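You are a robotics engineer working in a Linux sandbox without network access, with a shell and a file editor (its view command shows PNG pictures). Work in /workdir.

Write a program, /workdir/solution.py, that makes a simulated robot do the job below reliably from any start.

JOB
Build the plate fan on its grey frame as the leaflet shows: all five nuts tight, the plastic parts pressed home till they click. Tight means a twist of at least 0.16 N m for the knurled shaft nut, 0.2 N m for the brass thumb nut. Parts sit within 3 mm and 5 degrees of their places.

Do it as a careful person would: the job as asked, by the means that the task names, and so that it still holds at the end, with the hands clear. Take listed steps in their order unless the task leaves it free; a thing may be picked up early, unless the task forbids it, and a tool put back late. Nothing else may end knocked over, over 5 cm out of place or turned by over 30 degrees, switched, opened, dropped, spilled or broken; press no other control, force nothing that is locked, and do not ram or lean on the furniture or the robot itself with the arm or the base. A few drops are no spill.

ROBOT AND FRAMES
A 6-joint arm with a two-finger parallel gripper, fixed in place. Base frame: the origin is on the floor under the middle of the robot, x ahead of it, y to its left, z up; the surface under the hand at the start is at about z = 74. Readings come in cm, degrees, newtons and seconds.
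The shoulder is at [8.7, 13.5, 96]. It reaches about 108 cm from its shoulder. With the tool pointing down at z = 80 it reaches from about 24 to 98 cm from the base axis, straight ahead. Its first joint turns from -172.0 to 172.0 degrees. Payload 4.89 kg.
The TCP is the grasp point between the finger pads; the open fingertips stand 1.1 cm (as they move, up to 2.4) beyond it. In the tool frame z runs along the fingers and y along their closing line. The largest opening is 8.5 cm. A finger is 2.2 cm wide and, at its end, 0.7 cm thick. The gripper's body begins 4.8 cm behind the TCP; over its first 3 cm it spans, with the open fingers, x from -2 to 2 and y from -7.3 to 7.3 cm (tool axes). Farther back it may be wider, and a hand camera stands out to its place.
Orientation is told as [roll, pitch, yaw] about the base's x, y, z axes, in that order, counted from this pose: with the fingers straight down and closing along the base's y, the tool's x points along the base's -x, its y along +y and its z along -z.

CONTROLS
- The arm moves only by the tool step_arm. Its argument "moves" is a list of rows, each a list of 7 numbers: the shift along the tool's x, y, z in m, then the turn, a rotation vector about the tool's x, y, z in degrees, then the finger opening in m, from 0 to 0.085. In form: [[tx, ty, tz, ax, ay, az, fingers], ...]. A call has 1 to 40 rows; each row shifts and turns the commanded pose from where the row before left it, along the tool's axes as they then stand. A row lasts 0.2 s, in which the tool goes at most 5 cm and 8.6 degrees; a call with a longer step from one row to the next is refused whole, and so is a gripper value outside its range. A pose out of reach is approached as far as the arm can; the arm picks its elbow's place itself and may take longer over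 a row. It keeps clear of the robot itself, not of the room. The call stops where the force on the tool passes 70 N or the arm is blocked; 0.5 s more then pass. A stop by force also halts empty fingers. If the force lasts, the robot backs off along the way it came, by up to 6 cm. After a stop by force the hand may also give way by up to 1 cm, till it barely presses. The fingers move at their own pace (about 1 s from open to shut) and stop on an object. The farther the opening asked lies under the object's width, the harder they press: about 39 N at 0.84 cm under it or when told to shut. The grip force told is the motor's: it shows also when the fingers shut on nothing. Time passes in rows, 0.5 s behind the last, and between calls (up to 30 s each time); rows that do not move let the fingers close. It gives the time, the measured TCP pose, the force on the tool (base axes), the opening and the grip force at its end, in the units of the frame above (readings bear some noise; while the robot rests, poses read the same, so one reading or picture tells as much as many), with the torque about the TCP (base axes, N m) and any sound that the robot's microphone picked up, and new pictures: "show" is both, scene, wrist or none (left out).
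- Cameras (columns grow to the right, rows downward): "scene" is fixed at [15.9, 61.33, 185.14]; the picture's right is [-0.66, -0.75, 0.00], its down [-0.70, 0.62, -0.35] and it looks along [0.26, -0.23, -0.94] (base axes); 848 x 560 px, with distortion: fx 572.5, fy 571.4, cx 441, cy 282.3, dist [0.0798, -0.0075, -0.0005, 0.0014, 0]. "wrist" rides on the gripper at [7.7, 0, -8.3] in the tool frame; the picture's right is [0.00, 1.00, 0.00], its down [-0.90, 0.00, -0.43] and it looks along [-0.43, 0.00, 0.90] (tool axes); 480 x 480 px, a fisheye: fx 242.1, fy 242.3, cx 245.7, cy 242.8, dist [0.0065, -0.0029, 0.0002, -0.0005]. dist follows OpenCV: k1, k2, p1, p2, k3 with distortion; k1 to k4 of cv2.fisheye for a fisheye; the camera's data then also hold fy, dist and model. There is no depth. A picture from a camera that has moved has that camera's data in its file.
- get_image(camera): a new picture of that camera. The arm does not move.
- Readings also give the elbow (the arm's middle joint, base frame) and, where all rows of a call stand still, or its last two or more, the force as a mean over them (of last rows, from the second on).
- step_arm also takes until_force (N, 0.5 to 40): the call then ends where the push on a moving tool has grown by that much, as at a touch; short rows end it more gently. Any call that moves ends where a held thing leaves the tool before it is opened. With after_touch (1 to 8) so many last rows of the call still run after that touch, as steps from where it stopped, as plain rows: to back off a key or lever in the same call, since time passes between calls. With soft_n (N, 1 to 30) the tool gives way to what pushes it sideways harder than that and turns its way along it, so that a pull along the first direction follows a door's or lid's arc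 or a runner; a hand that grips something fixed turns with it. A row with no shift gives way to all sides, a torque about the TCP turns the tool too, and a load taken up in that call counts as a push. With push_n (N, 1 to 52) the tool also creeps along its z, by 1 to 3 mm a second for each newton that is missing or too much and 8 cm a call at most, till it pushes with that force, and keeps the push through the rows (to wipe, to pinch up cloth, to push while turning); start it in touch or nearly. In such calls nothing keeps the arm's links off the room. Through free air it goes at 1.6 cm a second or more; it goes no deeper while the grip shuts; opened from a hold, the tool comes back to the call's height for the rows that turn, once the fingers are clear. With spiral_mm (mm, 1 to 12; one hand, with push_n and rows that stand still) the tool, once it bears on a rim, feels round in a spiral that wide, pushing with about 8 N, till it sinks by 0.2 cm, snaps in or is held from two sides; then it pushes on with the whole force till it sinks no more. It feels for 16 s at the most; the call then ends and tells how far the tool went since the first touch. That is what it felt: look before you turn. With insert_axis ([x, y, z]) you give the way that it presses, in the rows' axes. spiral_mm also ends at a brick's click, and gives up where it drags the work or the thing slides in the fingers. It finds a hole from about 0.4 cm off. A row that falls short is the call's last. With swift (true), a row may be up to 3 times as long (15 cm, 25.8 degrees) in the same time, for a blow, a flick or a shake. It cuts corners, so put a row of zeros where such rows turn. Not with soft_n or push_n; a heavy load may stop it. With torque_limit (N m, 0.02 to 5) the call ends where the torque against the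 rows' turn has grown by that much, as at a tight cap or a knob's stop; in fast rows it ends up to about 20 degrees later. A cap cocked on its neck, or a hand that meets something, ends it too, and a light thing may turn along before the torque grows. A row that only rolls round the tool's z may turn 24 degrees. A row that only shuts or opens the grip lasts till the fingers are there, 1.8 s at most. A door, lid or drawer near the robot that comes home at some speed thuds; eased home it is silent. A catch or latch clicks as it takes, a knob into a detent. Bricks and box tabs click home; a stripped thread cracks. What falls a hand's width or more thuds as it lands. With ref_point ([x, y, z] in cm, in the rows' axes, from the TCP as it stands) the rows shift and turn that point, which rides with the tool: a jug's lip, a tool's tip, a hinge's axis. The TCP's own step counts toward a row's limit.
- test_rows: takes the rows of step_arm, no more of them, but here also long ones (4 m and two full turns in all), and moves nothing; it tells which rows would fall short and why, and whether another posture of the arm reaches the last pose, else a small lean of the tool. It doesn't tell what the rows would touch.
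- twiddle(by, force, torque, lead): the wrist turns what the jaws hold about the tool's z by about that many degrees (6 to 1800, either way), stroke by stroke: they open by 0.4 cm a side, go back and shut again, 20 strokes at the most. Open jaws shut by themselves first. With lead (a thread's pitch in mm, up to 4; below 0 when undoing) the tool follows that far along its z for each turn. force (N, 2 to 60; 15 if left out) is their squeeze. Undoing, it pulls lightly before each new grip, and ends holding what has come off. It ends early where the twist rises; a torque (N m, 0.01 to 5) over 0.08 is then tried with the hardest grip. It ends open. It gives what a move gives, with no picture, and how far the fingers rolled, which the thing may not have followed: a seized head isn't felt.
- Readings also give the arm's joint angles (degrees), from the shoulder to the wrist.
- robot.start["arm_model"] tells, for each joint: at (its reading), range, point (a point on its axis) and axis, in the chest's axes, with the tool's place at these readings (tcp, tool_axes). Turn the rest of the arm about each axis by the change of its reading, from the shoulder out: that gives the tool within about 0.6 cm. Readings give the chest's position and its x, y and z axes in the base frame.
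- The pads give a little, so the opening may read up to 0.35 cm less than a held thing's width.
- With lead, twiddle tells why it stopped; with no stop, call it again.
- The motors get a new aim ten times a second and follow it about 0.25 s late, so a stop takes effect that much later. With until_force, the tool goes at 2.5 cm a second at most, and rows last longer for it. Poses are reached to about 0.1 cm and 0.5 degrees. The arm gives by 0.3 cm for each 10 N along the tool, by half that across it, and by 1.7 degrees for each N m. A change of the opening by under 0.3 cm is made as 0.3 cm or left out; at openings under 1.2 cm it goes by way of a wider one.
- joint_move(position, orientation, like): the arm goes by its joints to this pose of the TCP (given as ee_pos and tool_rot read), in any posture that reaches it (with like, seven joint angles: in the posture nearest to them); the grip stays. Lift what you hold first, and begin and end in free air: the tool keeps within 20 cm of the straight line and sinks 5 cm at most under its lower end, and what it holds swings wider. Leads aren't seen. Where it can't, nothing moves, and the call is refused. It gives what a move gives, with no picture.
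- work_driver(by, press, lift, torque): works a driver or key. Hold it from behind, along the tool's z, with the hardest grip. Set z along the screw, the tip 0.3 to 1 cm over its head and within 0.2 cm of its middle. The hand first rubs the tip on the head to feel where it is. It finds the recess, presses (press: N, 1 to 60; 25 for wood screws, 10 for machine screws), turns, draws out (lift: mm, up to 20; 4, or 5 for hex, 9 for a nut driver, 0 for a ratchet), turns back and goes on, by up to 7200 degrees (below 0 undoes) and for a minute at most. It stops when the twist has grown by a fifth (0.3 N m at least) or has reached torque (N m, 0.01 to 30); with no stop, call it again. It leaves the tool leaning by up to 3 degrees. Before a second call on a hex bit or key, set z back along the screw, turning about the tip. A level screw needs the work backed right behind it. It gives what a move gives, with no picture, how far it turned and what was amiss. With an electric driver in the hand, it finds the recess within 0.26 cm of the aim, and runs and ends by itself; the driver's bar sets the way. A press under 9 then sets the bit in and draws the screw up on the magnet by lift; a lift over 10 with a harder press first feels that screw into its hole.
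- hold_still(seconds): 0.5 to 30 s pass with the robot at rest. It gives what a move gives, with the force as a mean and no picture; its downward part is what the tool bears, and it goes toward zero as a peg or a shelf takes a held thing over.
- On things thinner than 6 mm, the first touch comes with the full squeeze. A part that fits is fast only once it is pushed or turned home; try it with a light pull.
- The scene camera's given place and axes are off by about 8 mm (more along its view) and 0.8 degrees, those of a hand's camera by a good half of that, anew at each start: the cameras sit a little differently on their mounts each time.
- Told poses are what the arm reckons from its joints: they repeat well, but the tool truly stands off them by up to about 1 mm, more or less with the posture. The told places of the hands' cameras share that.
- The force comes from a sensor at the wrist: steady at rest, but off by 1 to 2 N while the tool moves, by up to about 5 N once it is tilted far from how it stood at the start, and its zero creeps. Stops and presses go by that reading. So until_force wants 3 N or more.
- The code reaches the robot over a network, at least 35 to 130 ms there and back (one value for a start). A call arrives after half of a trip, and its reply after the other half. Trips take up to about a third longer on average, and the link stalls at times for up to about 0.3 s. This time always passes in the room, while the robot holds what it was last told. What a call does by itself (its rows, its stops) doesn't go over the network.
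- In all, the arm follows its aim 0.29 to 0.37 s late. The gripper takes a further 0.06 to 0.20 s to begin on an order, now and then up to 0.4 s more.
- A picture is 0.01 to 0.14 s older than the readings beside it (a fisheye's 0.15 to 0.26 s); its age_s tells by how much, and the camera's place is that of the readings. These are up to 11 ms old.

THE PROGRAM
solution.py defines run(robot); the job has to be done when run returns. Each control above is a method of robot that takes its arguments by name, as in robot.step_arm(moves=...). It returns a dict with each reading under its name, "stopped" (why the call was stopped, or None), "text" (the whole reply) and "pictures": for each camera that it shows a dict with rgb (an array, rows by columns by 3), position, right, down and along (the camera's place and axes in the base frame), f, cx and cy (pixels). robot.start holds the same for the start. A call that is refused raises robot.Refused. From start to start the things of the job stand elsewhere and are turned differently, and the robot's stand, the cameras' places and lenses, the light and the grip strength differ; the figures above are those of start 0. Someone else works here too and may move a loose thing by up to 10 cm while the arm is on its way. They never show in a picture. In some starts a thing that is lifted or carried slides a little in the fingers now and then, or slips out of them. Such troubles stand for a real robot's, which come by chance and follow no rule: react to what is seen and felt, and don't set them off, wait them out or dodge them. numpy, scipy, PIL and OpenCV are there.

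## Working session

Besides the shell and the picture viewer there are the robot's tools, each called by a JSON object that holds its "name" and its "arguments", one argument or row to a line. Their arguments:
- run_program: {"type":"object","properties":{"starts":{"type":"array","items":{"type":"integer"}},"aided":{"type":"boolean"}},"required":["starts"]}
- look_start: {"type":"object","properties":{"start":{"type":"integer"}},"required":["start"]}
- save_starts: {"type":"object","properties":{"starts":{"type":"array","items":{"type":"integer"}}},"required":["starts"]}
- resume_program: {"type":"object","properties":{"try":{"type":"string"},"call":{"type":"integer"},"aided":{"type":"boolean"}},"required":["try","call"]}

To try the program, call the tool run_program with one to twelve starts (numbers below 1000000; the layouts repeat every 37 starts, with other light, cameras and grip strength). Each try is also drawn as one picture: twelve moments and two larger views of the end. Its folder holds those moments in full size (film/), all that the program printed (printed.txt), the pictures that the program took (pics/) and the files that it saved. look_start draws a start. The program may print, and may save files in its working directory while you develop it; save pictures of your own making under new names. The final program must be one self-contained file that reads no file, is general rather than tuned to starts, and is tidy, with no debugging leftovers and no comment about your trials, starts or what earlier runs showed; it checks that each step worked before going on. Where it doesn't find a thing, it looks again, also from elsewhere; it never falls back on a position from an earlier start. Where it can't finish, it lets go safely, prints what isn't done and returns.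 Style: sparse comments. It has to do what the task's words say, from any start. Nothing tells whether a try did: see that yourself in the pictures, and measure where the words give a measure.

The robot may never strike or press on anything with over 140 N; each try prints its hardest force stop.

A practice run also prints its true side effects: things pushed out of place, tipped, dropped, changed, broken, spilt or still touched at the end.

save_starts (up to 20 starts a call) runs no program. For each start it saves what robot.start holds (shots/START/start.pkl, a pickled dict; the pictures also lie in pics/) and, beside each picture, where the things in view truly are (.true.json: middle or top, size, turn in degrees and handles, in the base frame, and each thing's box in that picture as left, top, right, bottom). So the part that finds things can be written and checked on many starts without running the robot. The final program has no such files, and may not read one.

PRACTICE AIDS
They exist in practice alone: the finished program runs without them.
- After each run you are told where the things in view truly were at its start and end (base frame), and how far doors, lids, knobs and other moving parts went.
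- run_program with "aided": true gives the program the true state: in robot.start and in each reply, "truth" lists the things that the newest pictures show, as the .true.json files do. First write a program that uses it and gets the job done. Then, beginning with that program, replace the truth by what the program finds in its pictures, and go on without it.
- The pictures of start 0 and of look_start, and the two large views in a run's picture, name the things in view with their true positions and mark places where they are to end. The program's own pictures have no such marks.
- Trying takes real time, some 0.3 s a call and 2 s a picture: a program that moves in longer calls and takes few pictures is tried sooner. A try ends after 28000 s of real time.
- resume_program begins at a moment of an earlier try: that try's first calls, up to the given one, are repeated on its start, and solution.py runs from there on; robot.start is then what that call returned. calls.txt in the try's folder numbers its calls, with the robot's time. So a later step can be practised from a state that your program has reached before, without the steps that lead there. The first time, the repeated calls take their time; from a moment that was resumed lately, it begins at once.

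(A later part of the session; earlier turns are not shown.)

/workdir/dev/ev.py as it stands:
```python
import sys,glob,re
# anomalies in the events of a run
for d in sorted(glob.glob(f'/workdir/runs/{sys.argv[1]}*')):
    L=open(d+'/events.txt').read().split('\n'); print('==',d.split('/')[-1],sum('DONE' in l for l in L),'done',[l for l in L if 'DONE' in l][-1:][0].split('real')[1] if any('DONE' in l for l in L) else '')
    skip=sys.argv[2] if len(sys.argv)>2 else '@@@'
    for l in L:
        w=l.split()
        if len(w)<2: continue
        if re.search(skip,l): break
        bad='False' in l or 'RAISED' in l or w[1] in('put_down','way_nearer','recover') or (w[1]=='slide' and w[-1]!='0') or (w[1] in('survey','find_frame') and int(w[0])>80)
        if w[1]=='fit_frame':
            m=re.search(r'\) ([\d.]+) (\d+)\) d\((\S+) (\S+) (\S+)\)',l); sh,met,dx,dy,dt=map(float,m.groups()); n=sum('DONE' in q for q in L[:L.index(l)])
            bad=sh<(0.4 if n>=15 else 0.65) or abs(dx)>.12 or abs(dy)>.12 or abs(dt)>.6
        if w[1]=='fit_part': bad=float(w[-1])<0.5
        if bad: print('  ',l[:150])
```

{"name": "run_program", "arguments": {
  "starts": [6,41,45,46,111,112,113,114,116,118,121,122],
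  "aided": true
}}

```text
start 6: the program ran to its end; ended at 2277 s after 721 calls; force stops 0; side effects: none; picture: runs/022_start6/film.png
truly, at the start (base frame, cm): plate fan frame middle [62.0, -21.6, 79.5], turned -142.0 degrees; small stator middle [37.7, -22.0, 75.2], turned 56.0 degrees; sealed bearing middle [66.5, 2.8, 74.5], turned 96.0 degrees; sealed bearing middle [40.8, -15.0, 74.5], turned -150.0 degrees; brass spacer middle [61.1, -0.2, 74.6], turned 180.0 degrees; small rotor middle [26.7, -41.6, 76.9], turned 118.0 degrees; guard sleeve middle [58.9, 4.0, 75.8], turned 175.0 degrees; guard sleeve middle [69.8, -3.9, 75.8], turned 18.0 degrees; guard sleeve middle [73.1, 1.5, 75.8], turned 1.0 degrees; guard sleeve middle [65.5, 9.5, 75.8], turned 142.0 degrees; small wire guard middle [92.3, 1.0, 76.5], turned -30.0 degrees; knurled shaft nut middle [39.2, -34.1, 74.8], turned -90.0 degrees; blue impeller middle [47.3, -46.0, 75.6], turned -165.0 degrees; white nose cap middle [27.1, -55.6, 75.0], turned 67.0 degrees; terminal block middle [32.9, -26.7, 75.1], turned 167.0 degrees; small capacitor middle [53.5, -9.3, 75.3], turned 37.0 degrees
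truly, at the end (base frame, cm): plate fan frame middle [61.9, -21.5, 79.5], turned -142.0 degrees; small rotor middle [64.4, -19.6, 77.8], turned 146.0 degrees; guard sleeve middle [63.0, -30.8, 81.4], turned 3.0 degrees; guard sleeve middle [65.8, -8.4, 81.4], turned 86.0 degrees; guard sleeve middle [53.2, -18.3, 81.4], turned -41.0 degrees; small wire guard middle [64.4, -19.6, 82.5], turned -52.0 degrees; blue impeller middle [64.3, -19.7, 79.1], turned -157.0 degrees; white nose cap middle [64.4, -19.6, 81.7], turned 95.0 degrees; terminal cover middle [54.1, -27.6, 76.4], turned -142.0 degrees; brass thumb nut middle [75.6, -21.0, 84.3], turned 123.0 degrees; brass thumb nut middle [53.2, -18.2, 84.3], turned 144.0 degrees; brass thumb nut middle [63.0, -30.8, 84.3], turned -16.0 degrees; brass thumb nut middle [65.8, -8.3, 84.3], turned -69.0 degrees; plate fan leaflet middle [83.5, -49.3, 87.3], turned -139.0 degrees
The fan is built.
real 2573s

start 41: the program ran to its end; ended at 2738 s after 967 calls; force stops 0; side effects: none; picture: runs/022_start41/film.png
truly, at the start (base frame, cm): plate fan frame middle [60.4, 44.3, 79.5], turned 90.0 degrees; small stator middle [36.4, 9.0, 75.2], turned -45.0 degrees; sealed bearing middle [32.6, 82.6, 74.5], turned -88.0 degrees; sealed bearing middle [44.5, 29.1, 74.5], turned 132.0 degrees; brass spacer middle [47.4, 17.7, 74.6], turned 2.0 degrees; small rotor middle [52.7, -0.3, 76.9], turned -172.0 degrees; guard sleeve middle [33.0, 69.9, 75.8], turned -97.0 degrees; guard sleeve middle [35.0, 86.9, 75.8], turned -159.0 degrees; guard sleeve middle [42.8, 52.0, 75.8], turned -52.0 degrees; guard sleeve middle [40.1, 64.9, 75.8], turned 19.0 degrees; small wire guard middle [56.6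, 72.1, 76.5], turned 89.0 degrees; knurled shaft nut middle [29.9, 57.9, 74.8], turned -110.0 degrees; blue impeller middle [57.9, 20.9, 75.6], turned -93.0 degrees; white nose cap middle [41.3, -4.0, 75.0], turned 135.0 degrees; terminal block middle [34.4, 19.6, 75.1], turned -161.0 degrees; small capacitor middle [41.8, 37.8, 75.3], turned 120.0 degrees
truly, at the end (base frame, cm): plate fan frame middle [60.2, 44.3, 79.5], turned 90.0 degrees; small rotor middle [60.2, 41.2, 77.8], turned -152.0 degrees; guard sleeve middle [68.3, 49.1, 81.4], turned -168.0 degrees; guard sleeve middle [68.2, 33.2, 81.4], turned -9.0 degrees; guard sleeve middle [52.3, 49.2, 81.4], turned -92.0 degrees; guard sleeve middle [52.1, 33.2, 81.4], turned -57.0 degrees; small wire guard middle [60.1, 41.2, 82.5], turned 90.0 degrees; blue impeller middle [60.2, 41.1, 79.1], turned -103.0 degrees; white nose cap middle [60.2, 41.2, 81.8], turned 165.0 degrees; terminal cover middle [60.2, 54.2, 76.4], turned -90.0 degrees; brass thumb nut middle [52.1, 33.2, 84.3], turned 33.0 degrees; brass thumb nut middle [68.2, 49.1, 84.3], turned -87.0 degrees; brass thumb nut middle [52.2, 49.2, 84.3], turned 143.0 degrees; brass thumb nut middle [68.1, 33.1, 84.3], turned -141.0 degrees; plate fan leaflet middle [86.2, 44.1, 87.3], turned -100.0 degrees
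The fan is built.
real 2857s

start 45: the program ran to its end; ended at 2476 s after 787 calls; force stops 0; side effects: none; picture: runs/022_start45/film.png
truly, at the start (base frame, cm): plate fan frame middle [61.4, 32.3, 79.5], turned -1.0 degrees; small stator middle [55.3, -12.4, 75.2], turned -128.0 degrees; sealed bearing middle [52.1, 10.9, 74.5], turned -19.0 degrees; sealed bearing middle [42.2, 16.4, 74.5], turned -126.0 degrees; brass spacer middle [50.5, 61.5, 74.6], turned 84.0 degrees; small rotor middle [51.5, 4.0, 76.9], turned -90.0 degrees; guard sleeve middle [72.6, 45.8, 75.8], turned 44.0 degrees; guard sleeve middle [70.5, 73.8, 75.8], turned 34.0 degrees; guard sleeve middle [48.4, 67.6, 75.8], turned 102.0 degrees; guard sleeve middle [41.9, 59.1, 75.8], turned -113.0 degrees; small wire guard middle [63.5, 60.0, 76.5], turned -90.0 degrees; knurled shaft nut middle [49.9, 17.2, 74.8], turned 15.0 degrees; blue impeller middle [69.4, 9.2, 75.6], turned -86.0 degrees; white nose cap middle [43.1, 4.9, 75.0], turned -166.0 degrees; terminal block middle [48.7, 47.6, 75.1], turned -155.0 degrees; small capacitor middle [44.5, 40.7, 75.3], turned 86.0 degrees
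truly, at the end (base frame, cm): plate fan frame middle [61.3, 32.5, 79.5], turned 0.0 degrees; small rotor middle [58.3, 32.6, 77.8], turned -31.0 degrees; guard sleeve middle [50.1, 24.6, 81.4], turned 44.0 degrees; guard sleeve middle [66.2, 40.5, 81.4], turned 107.0 degrees; guard sleeve middle [50.3, 40.6, 81.4], turned 52.0 degrees; guard sleeve middle [66.2, 24.4, 81.4], turned 107.0 degrees; small wire guard middle [58.3, 32.6, 82.5], turned -90.0 degrees; blue impeller middle [58.3, 32.4, 79.1], turned -87.0 degrees; white nose cap middle [58.3, 32.6, 81.7], turned 3.0 degrees; terminal cover middle [71.2, 32.4, 76.4], turned 180.0 degrees; brass thumb nut middle [50.1, 24.6, 84.3], turned 101.0 degrees; brass thumb nut middle [50.2, 40.6, 84.3], turned -173.0 degrees; brass thumb nut middle [66.2, 40.5, 84.3], turned -58.0 degrees; brass thumb nut middle [66.1, 24.5, 84.3], turned -176.0 degrees; plate fan leaflet middle [92.8, 35.4, 87.3], turned -97.0 degrees
The fan is built.
real 2755s

start 46: the program ran to its end; ended at 1349 s after 417 calls; force stops 0; side effects: none; picture: runs/022_start46/film.png
truly, at the start (base frame, cm): plate fan frame middle [71.3, 53.0, 79.5], turned -91.0 degrees; small stator middle [48.1, 28.4, 75.2], turned 127.0 degrees; sealed bearing middle [55.3, 51.8, 74.5], turned -12.0 degrees; sealed bearing middle [43.7, 78.2, 74.5], turned -130.0 degrees; brass spacer middle [55.3, 32.1, 74.6], turned -162.0 degrees; small rotor middle [56.8, 24.4, 76.9], turned -93.0 degrees; guard sleeve middle [47.6, 50.6, 75.8], turned -88.0 degrees; guard sleeve middle [58.1, 66.0, 75.8], turned 73.0 degrees; guard sleeve middle [49.5, 78.5, 75.8], turned 135.0 degrees; guard sleeve middle [54.8, 62.5, 75.8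], turned 169.0 degrees; small wire guard middle [68.6, 79.0, 76.5], turned -87.0 degrees; knurled shaft nut middle [46.2, 18.0, 74.8], turned 127.0 degrees; blue impeller middle [70.9, 29.8, 75.6], turned -92.0 degrees; white nose cap middle [56.5, 11.4, 75.0], turned 144.0 degrees; terminal block middle [64.2, 19.3, 75.1], turned 27.0 degrees; small capacitor middle [47.3, 84.5, 75.3], turned -54.0 degrees
truly, at the end (base frame, cm): plate fan frame middle [71.2, 53.0, 79.5], turned -91.0 degrees; small rotor middle [71.3, 56.2, 77.8], turned -82.0 degrees; guard sleeve middle [47.6, 50.6, 75.8], turned -88.0 degrees; guard sleeve middle [58.1, 66.0, 75.8], turned 73.0 degrees; guard sleeve middle [49.5, 78.5, 75.8], turned 135.0 degrees; guard sleeve middle [54.8, 62.5, 75.8], turned 169.0 degrees; small wire guard middle [68.6, 79.0, 76.5], turned -87.0 degrees; knurled shaft nut middle [71.3, 56.1, 81.2], turned -41.0 degrees; blue impeller middle [71.9, 56.0, 81.5], turned -86.0 degrees; white nose cap middle [56.5, 11.4, 75.0], turned 144.0 degrees; terminal block middle [64.2, 19.3, 75.1], turned 27.0 degrees; small capacitor middle [47.3, 84.5, 75.3], turned -54.0 degrees; terminal cover middle [85.9, 9.8, 75.9], turned -38.0 degrees; brass thumb nut middle [44.7, 64.3, 74.8], turned 15.0 degrees; brass thumb nut middle [49.0, 57.3, 74.8], turned -165.0 degrees; brass thumb nut middle [51.8, 71.0, 74.8], turned 34.0 degrees
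Stopped: no impeller was found. Not fitted: impeller, nose cap, terminal block, capacitor, cover, sleeve, sleeve, sleeve, sleeve, guard, thumb nut, thumb nut, thumb nut, thumb nut.
real 1380s

start 111: the program ran to its end; ended at 2777 s after 969 calls; force stops 0; side effects: none; picture: runs/022_start111/film.png
truly, at the start (base frame, cm): plate fan frame middle [52.4, 38.9, 79.5], turned -90.0 degrees; small stator middle [67.8, 27.6, 75.2], turned 156.0 degrees; sealed bearing middle [32.4, 67.3, 74.5], turned 96.0 degrees; sealed bearing middle [35.0, 18.6, 74.5], turned -179.0 degrees; brass spacer middle [41.5, 57.7, 74.6], turned 90.0 degrees; small rotor middle [40.8, 3.7, 76.9], turned -118.0 degrees; guard sleeve middle [35.6, 57.8, 75.8], turned 22.0 degrees; guard sleeve middle [34.1, 44.0, 75.8], turned 156.0 degrees; guard sleeve middle [31.2, 48.3, 75.8], turned 102.0 degrees; guard sleeve middle [39.3, 64.8, 75.8], turned 145.0 degrees; small wire guard middle [59.5, 66.3, 76.5], turned -1.0 degrees; knurled shaft nut middle [35.9, 23.8, 74.8], turned 87.0 degrees; blue impeller middle [57.3, 14.1, 75.6], turned -88.0 degrees; white nose cap middle [65.0, -6.7, 75.0], turned 142.0 degrees; terminal block middle [38.1, 10.9, 75.1], turned -179.0 degrees; small capacitor middle [34.3, 30.1, 75.3], turned 166.0 degrees
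truly, at the end (base frame, cm): plate fan frame middle [52.3, 39.0, 79.5], turned -89.0 degrees; small rotor middle [52.3, 42.1, 77.8], turned -97.0 degrees; guard sleeve middle [44.2, 50.0, 81.4], turned -28.0 degrees; guard sleeve middle [60.2, 50.2, 81.4], turned 96.0 degrees; guard sleeve middle [60.4, 34.2, 81.4], turned -47.0 degrees; guard sleeve middle [44.4, 34.0, 81.4], turned 95.0 degrees; small wire guard middle [52.3, 42.2, 82.5], turned 1.0 degrees; blue impeller middle [52.3, 42.0, 79.1], turned -87.0 degrees; white nose cap middle [52.3, 42.1, 81.7], turned 163.0 degrees; terminal cover middle [52.4, 29.1, 76.4], turned -90.0 degrees; brass thumb nut middle [60.4, 34.2, 84.3], turned -58.0 degrees; brass thumb nut middle [60.2, 50.2, 84.3], turned 19.0 degrees; brass thumb nut middle [44.2, 50.0, 84.3], turned -59.0 degrees; brass thumb nut middle [44.4, 34.0, 84.3], turned 58.0 degrees; plate fan leaflet middle [85.8, 44.8, 87.3], turned -97.0 degrees
The fan is built.
real 2800s

start 112: the program ran to its end; ended at 2614 s after 863 calls; force stops 0; side effects: none; picture: runs/022_start112/film.png
truly, at the start (base frame, cm): plate fan frame middle [59.8, 32.8, 79.5], turned -86.0 degrees; small stator middle [42.5, 0.9, 75.2], turned 82.0 degrees; sealed bearing middle [66.8, 51.8, 74.5], turned -115.0 degrees; sealed bearing middle [53.3, 52.8, 74.5], turned -11.0 degrees; brass spacer middle [43.3, 41.0, 74.6], turned -36.0 degrees; small rotor middle [46.2, 9.3, 76.9], turned -102.0 degrees; guard sleeve middle [51.4, 85.7, 75.8], turned -142.0 degrees; guard sleeve middle [40.7, 27.3, 75.8], turned 30.0 degrees; guard sleeve middle [38.1, 52.1, 75.8], turned -90.0 degrees; guard sleeve middle [57.8, 79.1, 75.8],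 turned -20.0 degrees; small wire guard middle [75.0, 68.4, 76.5], turned 117.0 degrees; knurled shaft nut middle [43.3, 34.5, 74.8], turned -121.0 degrees; blue impeller middle [62.0, 8.4, 75.6], turned -74.0 degrees; white nose cap middle [72.9, -14.2, 75.0], turned 121.0 degrees; terminal block middle [43.3, 17.5, 75.1], turned -131.0 degrees; small capacitor middle [43.3, 52.6, 75.3], turned 151.0 degrees
truly, at the end (base frame, cm): plate fan frame middle [59.7, 32.8, 79.5], turned -86.0 degrees; small rotor middle [59.5, 35.9, 77.8], turned -88.0 degrees; guard sleeve middle [68.0, 28.5, 81.4], turned -57.0 degrees; guard sleeve middle [66.9, 44.5, 81.4], turned -117.0 degrees; guard sleeve middle [52.1, 27.4, 81.4], turned 93.0 degrees; guard sleeve middle [51.0, 43.3, 81.4], turned 75.0 degrees; small wire guard middle [59.5, 35.9, 82.5], turned -86.0 degrees; blue impeller middle [59.6, 35.8, 79.1], turned -70.0 degrees; white nose cap middle [59.5, 35.9, 81.7], turned 125.0 degrees; terminal cover middle [60.4, 22.9, 76.4], turned -86.0 degrees; brass thumb nut middle [68.0, 28.5, 84.3], turned 76.0 degrees; brass thumb nut middle [50.9, 43.3, 84.3], turned 102.0 degrees; brass thumb nut middle [52.1, 27.4, 84.3], turned 143.0 degrees; brass thumb nut middle [66.9, 44.4, 84.3], turned -50.0 degrees; plate fan leaflet middle [92.8, 30.4, 87.3], turned -104.0 degrees
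The fan is built.
real 2807s

start 113: the program ran to its end; ended at 2425 s after 865 calls; force stops 0; side effects: none; picture: runs/022_start113/film.png
truly, at the start (base frame, cm): plate fan frame middle [55.3, 31.4, 79.5], turned -89.0 degrees; small stator middle [40.9, 5.6, 75.2], turned 173.0 degrees; sealed bearing middle [30.1, 58.4, 74.5], turned -120.0 degrees; sealed bearing middle [37.8, 47.4, 74.5], turned -75.0 degrees; brass spacer middle [28.9, 13.5, 74.6], turned -32.0 degrees; small rotor middle [59.6, -9.6, 76.9], turned -43.0 degrees; guard sleeve middle [35.2, 34.5, 75.8], turned 177.0 degrees; guard sleeve middle [37.2, 62.0, 75.8], turned 51.0 degrees; guard sleeve middle [31.1, 35.1, 75.8], turned 31.0 degrees; guard sleeve middle [36.4, 56.5, 75.8], turned -168.0 degrees; small wire guard middle [59.9, 58.3, 76.5], turned 68.0 degrees; knurled shaft nut middle [36.9, 15.4, 74.8], turned -28.0 degrees; blue impeller middle [57.1, 7.1, 75.6], turned -92.0 degrees; white nose cap middle [48.5, -8.1, 75.0], turned 151.0 degrees; terminal block middle [37.8, 24.9, 75.1], turned 105.0 degrees; small capacitor middle [30.4, 51.2, 75.3], turned -105.0 degrees
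truly, at the end (base frame, cm): plate fan frame middle [55.2, 31.4, 79.5], turned -89.0 degrees; small rotor middle [55.2, 34.5, 77.8], turned -22.0 degrees; guard sleeve middle [47.0, 42.4, 81.4], turned 108.0 degrees; guard sleeve middle [47.3, 26.4, 81.4], turned 2.0 degrees; guard sleeve middle [63.3, 26.6, 81.4], turned -138.0 degrees; small wire guard middle [55.2, 34.5, 82.5], turned 91.0 degrees; blue impeller middle [55.2, 34.4, 79.1], turned -81.0 degrees; white nose cap middle [55.2, 34.5, 81.7], turned -178.0 degrees; terminal cover middle [55.4, 21.5, 76.4], turned -89.0 degrees; brass thumb nut middle [47.0, 42.4, 84.3], turned -152.0 degrees; brass thumb nut middle [63.3, 26.6, 84.3], turned 32.0 degrees; brass thumb nut middle [63.0, 42.6, 84.3], turned -92.0 degrees; brass thumb nut middle [47.3, 26.4, 84.3], turned 147.0 degrees; plate fan leaflet middle [86.3, 38.7, 87.3], turned -84.0 degrees
The fan is built.
real 2655s

start 114: the program ran to its end; ended at 2662 s after 900 calls; force stops 0; side effects: none; picture: runs/022_start114/film.png
truly, at the start (base frame, cm): plate fan frame middle [55.9, 37.2, 79.5], turned -96.0 degrees; small stator middle [38.9, 3.0, 75.2], turned 79.0 degrees; sealed bearing middle [34.0, 66.1, 74.5], turned 139.0 degrees; sealed bearing middle [75.4, 49.4, 74.5], turned 102.0 degrees; brass spacer middle [44.2, 74.9, 74.6], turned -54.0 degrees; small rotor middle [39.8, 15.4, 76.9], turned -72.0 degrees; guard sleeve middle [33.8, 37.7, 75.8], turned 45.0 degrees; guard sleeve middle [50.2, 80.4, 75.8], turned 106.0 degrees; guard sleeve middle [48.3, 55.2, 75.8], turned 61.0 degrees; guard sleeve middle [46.5, 70.8, 75.8], turned -176.0 degrees; small wire guard middle [64.7, 68.1,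 76.5], turned -76.0 degrees; knurled shaft nut middle [37.7, 31.7, 74.8], turned -53.0 degrees; blue impeller middle [60.5, 14.4, 75.6], turned -90.0 degrees; white nose cap middle [71.6, -6.9, 75.0], turned -169.0 degrees; terminal block middle [65.5, -0.2, 75.1], turned -120.0 degrees; small capacitor middle [40.7, 42.4, 75.3], turned 115.0 degrees
truly, at the end (base frame, cm): plate fan frame middle [55.6, 37.1, 79.5], turned -98.0 degrees; small rotor middle [56.0, 40.2, 77.8], turned -10.0 degrees; guard sleeve middle [47.0, 33.3, 81.4], turned -133.0 degrees; guard sleeve middle [49.1, 49.1, 81.4], turned 112.0 degrees; guard sleeve middle [62.9, 31.2, 81.4], turned 127.0 degrees; small wire guard middle [56.0, 40.2, 82.5], turned -7.0 degrees; blue impeller middle [56.0, 40.1, 79.1], turned -97.0 degrees; white nose cap middle [56.0, 40.2, 81.8], turned -154.0 degrees; terminal cover middle [54.3, 27.3, 76.4], turned -98.0 degrees; brass thumb nut middle [64.9, 47.0, 84.3], turned -62.0 degrees; brass thumb nut middle [49.1, 49.1, 84.3], turned 56.0 degrees; brass thumb nut middle [62.8, 31.2, 84.3], turned -47.0 degrees; brass thumb nut middle [47.0, 33.3, 84.3], turned 114.0 degrees; plate fan leaflet middle [91.0, 46.6, 87.3], turned -93.0 degrees
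The fan is built.
real 2954s

start 116: the program ran to its end; ended at 2337 s after 747 calls; force stops 0; side effects: none; picture: runs/022_start116/film.png
truly, at the start (base frame, cm): plate fan frame middle [51.8, 38.6, 79.5], turned -91.0 degrees; small stator middle [52.4, 1.0, 75.2], turned -178.0 degrees; sealed bearing middle [46.1, 60.9, 74.5], turned -114.0 degrees; sealed bearing middle [36.0, 42.4, 74.5], turned -117.0 degrees; brass spacer middle [29.3, 31.0, 74.6], turned 140.0 degrees; small rotor middle [40.9, 11.4, 76.9], turned -45.0 degrees; guard sleeve middle [33.1, 37.5, 75.8], turned -142.0 degrees; guard sleeve middle [38.9, 50.7, 75.8], turned -39.0 degrees; guard sleeve middle [31.0, 72.8, 75.8], turned -86.0 degrees; guard sleeve middle [35.4, 72.3, 75.8], turned -52.0 degrees; small wire guard middle [56.5, 77.8, 76.5], turned 79.0 degrees; knurled shaft nut middle [30.5, 24.8, 74.8], turned 16.0 degrees; blue impeller middle [54.3, 15.6, 75.6], turned -91.0 degrees; white nose cap middle [35.7, -2.1, 75.0], turned 62.0 degrees; terminal block middle [28.9, 43.1, 75.1], turned 72.0 degrees; small capacitor middle [53.8, 57.7, 75.3], turned -124.0 degrees
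truly, at the end (base frame, cm): plate fan frame middle [51.8, 38.6, 79.5], turned -91.0 degrees; small rotor middle [51.9, 41.8, 77.8], turned -6.0 degrees; guard sleeve middle [43.7, 33.9, 81.4], turned 27.0 degrees; guard sleeve middle [60.0, 49.6, 81.4], turned -20.0 degrees; guard sleeve middle [43.9, 49.8, 81.4], turned 94.0 degrees; guard sleeve middle [59.7, 33.7, 81.4], turned 157.0 degrees; small wire guard middle [51.8, 41.7, 82.5], turned 179.0 degrees; blue impeller middle [51.9, 41.6, 79.1], turned -92.0 degrees; white nose cap middle [51.9, 41.8, 81.7], turned -139.0 degrees; terminal cover middle [51.6, 28.7, 76.4], turned -91.0 degrees; brass thumb nut middle [59.9, 49.6, 84.3], turned -24.0 degrees; brass thumb nut middle [43.9, 49.8, 84.3], turned 26.0 degrees; brass thumb nut middle [43.7, 33.8, 84.3], turned 166.0 degrees; brass thumb nut middle [59.7, 33.6, 84.3], turned -94.0 degrees; plate fan leaflet middle [81.4, 52.2, 87.3], turned -96.0 degrees
The fan is built.
real 2569s

start 118: the program ran to its end; ended at 2528 s after 859 calls; force stops 0; side effects: none; picture: runs/022_start118/film.png
truly, at the start (base frame, cm): plate fan frame middle [50.9, 56.7, 79.5], turned -45.0 degrees; small stator middle [62.7, 30.0, 75.2], turned 39.0 degrees; sealed bearing middle [20.1, 64.3, 74.5], turned -2.0 degrees; sealed bearing middle [33.0, 53.1, 74.5], turned -143.0 degrees; brass spacer middle [55.8, 71.8, 74.6], turned -176.0 degrees; small rotor middle [67.4, 16.9, 76.9], turned -79.0 degrees; guard sleeve middle [41.5, 76.7, 75.8], turned 104.0 degrees; guard sleeve middle [23.7, 54.0, 75.8], turned -33.0 degrees; guard sleeve middle [34.1, 45.7, 75.8], turned 123.0 degrees; guard sleeve middle [20.4, 77.5, 75.8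], turned -108.0 degrees; small wire guard middle [30.9, 89.9, 76.5], turned -31.0 degrees; knurled shaft nut middle [27.3, 51.2, 74.8], turned 84.0 degrees; blue impeller middle [75.1, 43.0, 75.6], turned -37.0 degrees; white nose cap middle [52.2, 34.7, 75.0], turned -129.0 degrees; terminal block middle [45.0, 39.9, 75.1], turned 45.0 degrees; small capacitor middle [12.8, 79.7, 75.3], turned -130.0 degrees
truly, at the end (base frame, cm): plate fan frame middle [50.9, 56.6, 79.5], turned -45.0 degrees; small rotor middle [48.8, 58.9, 77.8], turned 85.0 degrees; guard sleeve middle [60.0, 58.8, 81.4], turned 90.0 degrees; guard sleeve middle [37.4, 59.0, 81.4], turned -88.0 degrees; guard sleeve middle [48.8, 70.2, 81.4], turned 167.0 degrees; guard sleeve middle [48.6, 47.6, 81.4], turned -133.0 degrees; small wire guard middle [48.7, 58.9, 82.5], turned 45.0 degrees; blue impeller middle [48.9, 58.9, 79.1], turned -12.0 degrees; white nose cap middle [48.8, 58.9, 81.7], turned -104.0 degrees; terminal cover middle [57.8, 49.6, 76.4], turned 134.0 degrees; brass thumb nut middle [60.0, 58.8, 84.3], turned 55.0 degrees; brass thumb nut middle [48.6, 47.5, 84.3], turned -128.0 degrees; brass thumb nut middle [48.8, 70.2, 84.3], turned 173.0 degrees; brass thumb nut middle [37.4, 58.9, 84.3], turned 66.0 degrees; plate fan leaflet middle [78.2, 78.0, 87.3], turned -32.0 degrees
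The fan is built.
real 2744s

start 121: the program ran to its end; ended at 2702 s after 934 calls; force stops 0; side effects: none; picture: runs/022_start121/film.png
truly, at the start (base frame, cm): plate fan frame middle [51.5, 37.4, 79.5], turned 2.0 degrees; small stator middle [47.8, 17.2, 75.2], turned 174.0 degrees; sealed bearing middle [46.3, 55.3, 74.5], turned -134.0 degrees; sealed bearing middle [37.5, 60.8, 74.5], turned 69.0 degrees; brass spacer middle [37.7, 73.8, 74.6], turned 55.0 degrees; small rotor middle [39.0, -5.2, 76.9], turned -169.0 degrees; guard sleeve middle [45.9, 83.7, 75.8], turned -74.0 degrees; guard sleeve middle [51.4, 76.4, 75.8], turned -15.0 degrees; guard sleeve middle [44.6, 65.4, 75.8], turned 146.0 degrees; guard sleeve middle [34.5, 87.0, 75.8], turned 153.0 degrees; small wire guard middle [67.1, 66.1, 76.5], turned 32.0 degrees; knurled shaft nut middle [58.9, 19.8, 74.8], turned -11.0 degrees; blue impeller middle [60.5, 9.4, 75.6], turned -90.0 degrees; white nose cap middle [48.9, -9.2, 75.0], turned 69.0 degrees; terminal block middle [59.5, -8.0, 75.1], turned -89.0 degrees; small capacitor middle [51.1, 62.9, 75.3], turned -32.0 degrees
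truly, at the end (base frame, cm): plate fan frame middle [51.2, 37.4, 79.5], turned 2.0 degrees; small rotor middle [48.2, 37.3, 77.8], turned 9.0 degrees; guard sleeve middle [55.9, 45.6, 81.4], turned -16.0 degrees; guard sleeve middle [40.4, 29.1, 81.4], turned -63.0 degrees; guard sleeve middle [56.4, 29.6, 81.4], turned 99.0 degrees; guard sleeve middle [39.9, 45.0, 81.4], turned -170.0 degrees; small wire guard middle [48.2, 37.3, 82.5], turned 92.0 degrees; blue impeller middle [48.1, 37.2, 79.1], turned -109.0 degrees; white nose cap middle [48.2, 37.3, 81.8], turned 71.0 degrees; terminal cover middle [61.1, 37.8, 76.4], turned -178.0 degrees; brass thumb nut middle [56.4, 29.6, 84.3], turned -170.0 degrees; brass thumb nut middle [40.4, 29.0, 84.3], turned 76.0 degrees; brass thumb nut middle [39.8, 45.0, 84.3], turned 109.0 degrees; brass thumb nut middle [55.8, 45.6, 84.3], turned 43.0 degrees
The fan is built.
real 2959s

start 122: the program ran to its end; ended at 2571 s after 878 calls; force stops 0; side effects: none; picture: runs/022_start122/film.png
truly, at the start (base frame, cm): plate fan frame middle [51.0, 48.9, 79.5], turned -90.0 degrees; small stator middle [31.6, 48.6, 75.2], turned 158.0 degrees; sealed bearing middle [31.5, 59.8, 74.5], turned -162.0 degrees; sealed bearing middle [35.1, 12.5, 74.5], turned 105.0 degrees; brass spacer middle [64.6, 43.3, 74.6], turned 19.0 degrees; small rotor middle [43.0, 19.3, 76.9], turned -95.0 degrees; guard sleeve middle [41.5, 71.6, 75.8], turned -60.0 degrees; guard sleeve middle [33.8, 54.6, 75.8], turned 12.0 degrees; guard sleeve middle [29.6, 79.7, 75.8], turned -156.0 degrees; guard sleeve middle [41.0, 66.6, 75.8], turned -161.0 degrees; small wire guard middle [58.5, 75.3, 76.5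], turned 84.0 degrees; knurled shaft nut middle [29.7, 67.9, 74.8], turned 0.0 degrees; blue impeller middle [62.7, 24.6, 75.6], turned -81.0 degrees; white nose cap middle [35.1, 20.7, 75.0], turned -90.0 degrees; terminal block middle [28.6, 20.0, 75.1], turned 105.0 degrees; small capacitor middle [35.7, 70.9, 75.3], turned 0.0 degrees
truly, at the end (base frame, cm): plate fan frame middle [50.9, 48.9, 79.5], turned -90.0 degrees; small rotor middle [50.9, 52.1, 77.8], turned -105.0 degrees; guard sleeve middle [42.9, 60.1, 81.4], turned -20.0 degrees; guard sleeve middle [58.9, 60.0, 81.4], turned -57.0 degrees; guard sleeve middle [42.9, 44.1, 81.4], turned 24.0 degrees; guard sleeve middle [59.0, 44.1, 81.4], turned -100.0 degrees; small wire guard middle [50.9, 52.1, 82.5], turned -180.0 degrees; blue impeller middle [50.9, 52.0, 79.1], turned -91.0 degrees; white nose cap middle [50.9, 52.1, 81.7], turned 120.0 degrees; terminal cover middle [51.0, 39.0, 76.4], turned -90.0 degrees; brass thumb nut middle [42.9, 44.0, 84.3], turned 52.0 degrees; brass thumb nut middle [58.9, 44.1, 84.3], turned -31.0 degrees; brass thumb nut middle [58.9, 60.1, 84.3], turned -113.0 degrees; brass thumb nut middle [42.9, 60.0, 84.3], turned 20.0 degrees; plate fan leaflet middle [81.8, 58.9, 87.3], turned -89.0 degrees
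The fan is built.
real 2765s
```

```bash
cd /workdir; python3 dev/ev.py 022 | grep -v "slide view -> 1 " | cut -c1-135 | grep -v fit_frame | head -150
```

```text
== 022_start111 20 done  2799s cpu 126s
   404 SLIP False cover tcp (52.56 29.18 17.42) src (51.33 -5.14 45.48) []
   415 close_on G((52.46 29.13 4.49) 0.42 0.00 5.40) -> False 
   415 fell_on_seat cover@(13.0, 0.0) -> False 
   415 insert cover@(13.0, 0.0) -> False 
   417 put_down -> None 
   422 fit_part cover d(0.08 0.00 2.11) 0.46
   431 stands cover (52.32 29.17 90.11) view -> False 
   503 slide view -> inf 
   503 insert sleeve@(8.0, 8.0) -> False 
   511 put_down -> None 
   739 plan_set_down thumb nut (55.97 83.21 0.00) G((56.08 82.63 2.92) 280.00 25 2.40) False -> G((43.69 59.57 2.92) 46.81 25 2.40) 
   758 put_down G((43.69 59.57 2.92) 46.81 25 2.40) -> None 
   803 plan_set_down thumb nut (43.38 90.82 0.00) G((43.48 90.25 2.92) 280.00 25 2.40) False -> G((39.70 61.60 2.92) 50.40 25 2.40) 
   819 SLIP False thumb nut tcp (39.76 61.55 11.06) src (43.38 90.82 0.00) []
   821 put_down G((39.70 61.60 2.92) 50.40 25 2.40) -> None 
   839 stands thumb nut (42.94 61.58 0.00) view -> False 
   861 put_down G((37.98 57.29 2.29) 34.60 60 2.55) -> None 
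   863 fit_part thumb nut d(-0.23 -0.09 0.00) 0.17
   885 put_down G((46.11 59.18 2.29) 1.18 60 2.43) -> None 
== 022_start112 20 done  2805s cpu 141s
   115 SLIP False spacer tcp (43.34 40.92 16.00) src (43.33 40.97 0.00) [([43.7, 39.8, 74.6], 0)]
   115 fell_on_seat spacer@(0.0, 0.0) -> False 
   115 insert spacer@(0.0, 0.0) -> False 
   116 put_down -> None 
   310 fit_part nose cap d(0.00 0.00 0.00) 0.00
   310 grasp nose cap (72.90 -14.24 0.00) G((72.90 -14.24 2.34) 340.00 0 5.20) -> False gap 6.89 yaw -20 tilt -0 
   332 grasp nose cap (80.88 -16.02 0.00) G((80.88 -16.02 2.34) 350.00 0 5.20) -> False gap 6.79 yaw -10 tilt 0 
   493 plan_set_down sleeve (51.47 85.68 0.00) G((51.57 85.09 4.15) 280.00 25 1.60) False -> G((50.09 55.25 4.15) 40.57 25 1.60) 
   510 put_down G((50.09 55.25 4.15) 40.57 25 1.60) -> None 
   550 plan_set_down sleeve (57.88 79.03 0.00) G((57.88 78.66 4.12) 270.00 15 1.60) False -> G((49.91 55.06 4.12) 40.55 15 1.60) 
   567 put_down G((49.91 55.06 4.12) 40.55 15 1.60) -> None 
   686 plan_set_down guard (75.01 68.39 27.10) G((74.89 67.86 6.58) 257.10 25 3.60) False -> G((66.15 1.73 6.58) -11.11 25 3.60) 
   703 put_down G((66.15 1.73 6.58) -11.11 25 3.60) -> None 
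== 022_start113 20 done  2655s cpu 124s
   165 plan_set_down spacer (28.93 13.52 0.00) G((29.74 13.52 2.85) 0.00 35 1.85) False -> G((38.08 42.37 2.85) 97.58 35 1.85) 
   181 put_down G((38.08 42.37 2.85) 97.58 35 1.85) -> None 
   488 close_on G((32.50 -5.38 3.90) 211.16 0 5.40) 0.35 -> False 
   488 grasp cover (32.50 -5.38 121.16) G((32.50 -5.38 3.90) 211.16 0 5.40) -> False gap 7.04 yaw -149 tilt 0 
   504 plan_set_down cover (32.51 -5.38 120.85) G((32.87 -5.16 4.18) 390.85 25 5.40) False -> G((57.59 -9.56 4.18) -25.19 25 5.40) 
   522 put_down G((57.59 -9.56 4.18) -25.19 25 5.40) -> None 
   546 fit_part cover d(-0.50 -1.22 -1.29) 0.33
   546 grasp cover (57.21 -9.22 64.72) G((57.21 -9.22 3.90) 334.72 0 5.40) -> False gap 7.0 yaw -25 tilt 0 
== 022_start114 20 done  2953s cpu 140s
   55 SLIP False stator tcp (39.04 3.06 16.05) src (39.03 2.99 0.00) [([35.0, 7.6, 75.2], 0)]
   55 fell_on_seat stator@(0.0, 0.0) -> False 
   55 insert stator@(0.0, 0.0) -> False 
   56 put_down -> None 
   127 slide view -> 2 
   127 insert bearing@(0.0, 0.0) -> False 
   134 put_down -> None 
   238 slide view -> 5 
   238 insert bearing@(0.0, 0.0) -> False 
   241 SLIP False bearing tcp (34.00 65.99 16.66) src (34.12 66.10 0.00) [([41.0, 57.9, 74.5], 180), ([56.2, 40.3, 77.7], 0)]
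   242 put_down -> None 
   629 plan_set_down sleeve (50.32 80.34 0.00) G((50.50 80.02 4.12) 300.00 15 1.60) False -> G((44.38 58.34 4.12) 45.70 15 1.60) 
   649 put_down G((44.38 58.34 4.12) 45.70 15 1.60) -> None 
   693 plan_set_down guard (64.83 68.10 14.04) G((64.97 67.80 6.54) 294.04 15 3.60) False -> G((69.46 9.07 6.54) -3.83 15 3.60) 
   709 put_down G((69.46 9.07 6.54) -3.83 15 3.60) -> None 
   846 plan_set_down thumb nut (35.60 84.70 0.00) G((36.11 84.41 2.92) 330.00 25 2.40) False -> G((44.51 59.52 2.92) 46.30 25 2.40) 
   862 put_down G((44.51 59.52 2.92) 46.30 25 2.40) -> None 
== 022_start116 20 done  2568s cpu 112s
   538 plan_set_down guard (56.50 77.88 79.67) G((56.56 77.56 6.54) 279.67 15 3.60) False -> G((63.15 8.71 6.54) -4.64 15 3.60) 
   557 put_down G((63.15 8.71 6.54) -4.64 15 3.60) -> None 
   654 plan_set_down thumb nut (39.49 84.28 0.00) G((39.77 84.05 2.89) 320.00 15 2.40) False -> G((39.01 62.05 2.89) 51.08 15 2.40) 
   670 put_down G((39.01 62.05 2.89) 51.08 15 2.40) -> None 
== 022_start118 20 done  2743s cpu 140s
   56 fit_part stator d(0.00 0.00 0.00) 0.00
   56 grasp stator (62.71 29.98 0.00) G((62.71 29.98 3.06) 0.00 0 5.10) -> False gap 6.72 yaw 0 tilt -0 
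   90 slide view -> 3 
   90 insert stator@(0.0, 0.0) -> False 
   97 put_down -> None 
   203 lower spacer@(0.0, 0.0) -> False foot 4.00 F [-0.3, -1.1, 4.4]
   214 slide view -> 2 
   214 insert spacer@(0.0, 0.0) -> False 
   221 put_down -> None 
   671 plan_set_down guard (30.99 89.93 58.55) G((31.15 89.64 6.54) 298.55 15 3.60) False -> G((69.15 30.97 6.54) 15.23 15 3.60) 
   690 put_down G((69.15 30.97 6.54) 15.23 15 3.60) -> None 
   709 SLIP False guard tcp (68.87 30.87 19.42) src (68.90 30.92 44.80) [([60.1, 58.8, 81.4], 0), ([37.5, 59.0, 81.4], 0), ([48.9, 70.2
   709 fell_on_seat guard@(0.0, 0.0) -> False 
   709 insert guard@(0.0, 0.0) -> False 
   710 put_down -> None 
== 022_start121 20 done  2958s cpu 143s
   294 SLIP False terminal block tcp (60.93 22.29 16.43) src (59.59 -8.07 90.51) [([60.7, 15.3, 75.1], 0)]
   294 fell_on_seat terminal block@(13.0, -1.8) -> False 
   294 insert terminal block@(13.0, -1.8) -> False 
   295 put_down -> None 
   429 plan_set_down sleeve (45.95 83.77 0.00) G((46.13 83.45 4.12) 300.00 15 1.60) False -> G((44.60 58.60 4.12) 45.70 15 1.60) 
   445 put_down G((44.60 58.60 4.12) 45.70 15 1.60) -> None 
   558 plan_set_down sleeve (34.50 87.03 0.00) G((34.96 86.64 4.15) 320.00 25 1.60) False -> G((44.78 58.77 4.15) 45.70 25 1.60) 
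   575 put_down G((44.78 58.77 4.15) 45.70 25 1.60) -> None 
   626 plan_set_down guard (67.13 66.18 32.31) G((67.26 65.87 6.54) 292.31 15 3.60) False -> G((57.70 9.28 6.54) -4.49 15 3.60) 
   646 put_down G((57.70 9.28 6.54) -4.49 15 3.60) -> None 
   724 SLIP False thumb nut tcp (47.93 71.03 15.97) src (48.00 71.07 0.00) []
   724 fell_on_seat thumb nut@(-8.0, -8.0) -> False 
   724 insert thumb nut@(-8.0, -8.0) -> False 
   725 put_down -> None 
   731 fit_part thumb nut d(0.34 -0.09 0.00) 0.22
   753 put_down G((46.06 58.38 2.29) 0.74 60 2.43) -> None 
   766 stands thumb nut (44.66 58.40 0.00) view -> False 
   787 put_down G((54.19 54.66 2.29) -20.53 60 2.56) -> None 
   789 fit_part thumb nut d(0.18 -0.06 0.00) 0.29
   809 put_down G((46.14 55.33 2.29) -1.07 60 2.40) -> None 
== 022_start122 20 done  2758s cpu 112s
   544 plan_set_down guard (58.49 75.33 84.07) G((58.63 75.03 6.54) 294.07 15 3.60) False -> G((64.28 20.09 6.54) 6.57 15 3.60) 
   561 put_down G((64.28 20.09 6.54) 6.57 15 3.60) -> None 
   593 plan_set_down thumb nut (40.25 89.29 0.00) G((40.25 88.93 2.89) 270.00 15 2.40) False -> G((39.20 69.37 2.89) 54.46 15 2.40) 
   612 put_down G((39.20 69.37 2.89) 54.46 15 2.40) -> None 
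   661 plan_set_down thumb nut (32.98 96.65 0.00) G((33.25 95.90 2.88) 290.00 35 2.40) False -> G((39.69 68.36 2.88) 24.01 35 2.40) 
   679 put_down G((39.69 68.36 2.88) 24.01 35 2.40) -> None 
   731 plan_set_down thumb nut (47.17 91.71 0.00) G((47.31 90.93 2.88) 280.00 35 2.40) False -> G((39.73 69.17 2.88) 9.48 35 2.40) 
   748 put_down G((39.73 69.17 2.88) 9.48 35 2.40) -> None 
   811 survey 16 36 -> None 
   819 plan_set_down thumb nut (39.73 82.78 0.00) G((40.04 82.60 2.89) 330.00 15 2.40) False -> G((39.11 68.34 2.89) 54.06 15 2.40) 
   840 put_down G((39.11 68.34 2.89) 54.06 15 2.40) -> None 
== 022_start41 20 done  2856s cpu 123s
   381 SLIP False cover tcp (66.33 4.12 16.92) src (66.37 4.12 86.98) []
   381 fell_on_seat cover@(13.0, 0.0) -> False 
   381 insert cover@(13.0, 0.0) -> False 
   382 put_down -> None 
   401 fit_part cover d(-0.03 -0.25 0.66) 0.31
   401 grasp cover (66.98 3.93 78.95) G((66.98 3.93 3.90) 348.95 0 5.40) -> False gap 7.03 yaw -11 tilt 0 
   425 fit_part cover d(0.42 1.99 -0.01) 0.40
   425 grasp cover (67.16 4.78 79.35) G((67.16 4.78 3.90) 349.35 0 5.40) -> False gap 7.07 yaw -11 tilt 0 
   448 fit_part cover d(-0.04 -0.12 -1.24) 0.33
   449 close_on G((67.31 5.51 3.90) 349.52 0 5.40) 0.35 -> False 
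   449 grasp cover (67.31 5.51 79.52) G((67.31 5.51 3.90) 349.52 0 5.40) -> False gap 6.99 yaw -10 tilt 0 
   525 plan_set_down sleeve (35.05 86.90 0.00) G((35.05 86.54 4.12) 270.00 15 1.60) False -> G((37.57 57.44 4.12) 49.51 15 1.60) 
   544 put_down G((37.57 57.44 4.12) 49.51 15 1.60) -> None 
   566 SLIP False sleeve tcp (37.39 57.16 16.90) src (37.35 57.16 0.00) [([33.0, 69.9, 75.8], 0), ([38.3, 59.2, 74.8], 90), ([52.4, 49.
   566 fell_on_seat sleeve@(-8.0, -8.0) -> False 
   566 insert sleeve@(-8.0, -8.0) -> False 
   567 put_down -> None 
   572 fit_part sleeve d(-0.03 0.03 0.00) 0.00
   593 put_down G((41.90 53.12 2.54) 102.40 60 1.50) -> None 
   626 slide view -> 2 
   626 insert sleeve@(-8.0, -8.0) -> False 
   633 put_down -> None 
   744 SLIP False sleeve tcp (47.49 45.45 17.38) src (40.13 64.99 0.00) [([68.4, 49.2, 81.4], 0), ([68.4, 33.2, 81.4], 180), ([52.4, 49
   744 fell_on_seat sleeve@(-8.0, 8.0) -> False 
   744 insert sleeve@(-8.0, 8.0) -> False 
   745 put_down -> None 
   755 fit_part sleeve d(0.15 0.00 0.00) 0.23
   755 fit_part sleeve d(-0.14 0.04 0.00) 0.25
   777 put_down G((37.19 58.16 2.53) 93.93 60 1.53) -> None 
== 022_start45 20 done  2754s cpu 113s
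   353 plan_set_down capacitor (44.54 40.86 86.07) G((44.21 40.88 3.49) 176.07 15 3.60) False -> G((56.67 14.56 3.49) 1.42 15 3.60) 
   369 put_down G((56.67 14.56 3.49) 1.42 15 3.60) -> None 
   463 plan_set_down sleeve (70.56 73.81 0.00) G((70.46 73.22 4.15) 260.00 25 1.60) False -> G((49.78 59.62 4.15) 13.60 25 1.60) 
   483 put_down G((49.78 59.62 4.15) 13.60 25 1.60) -> None 
```

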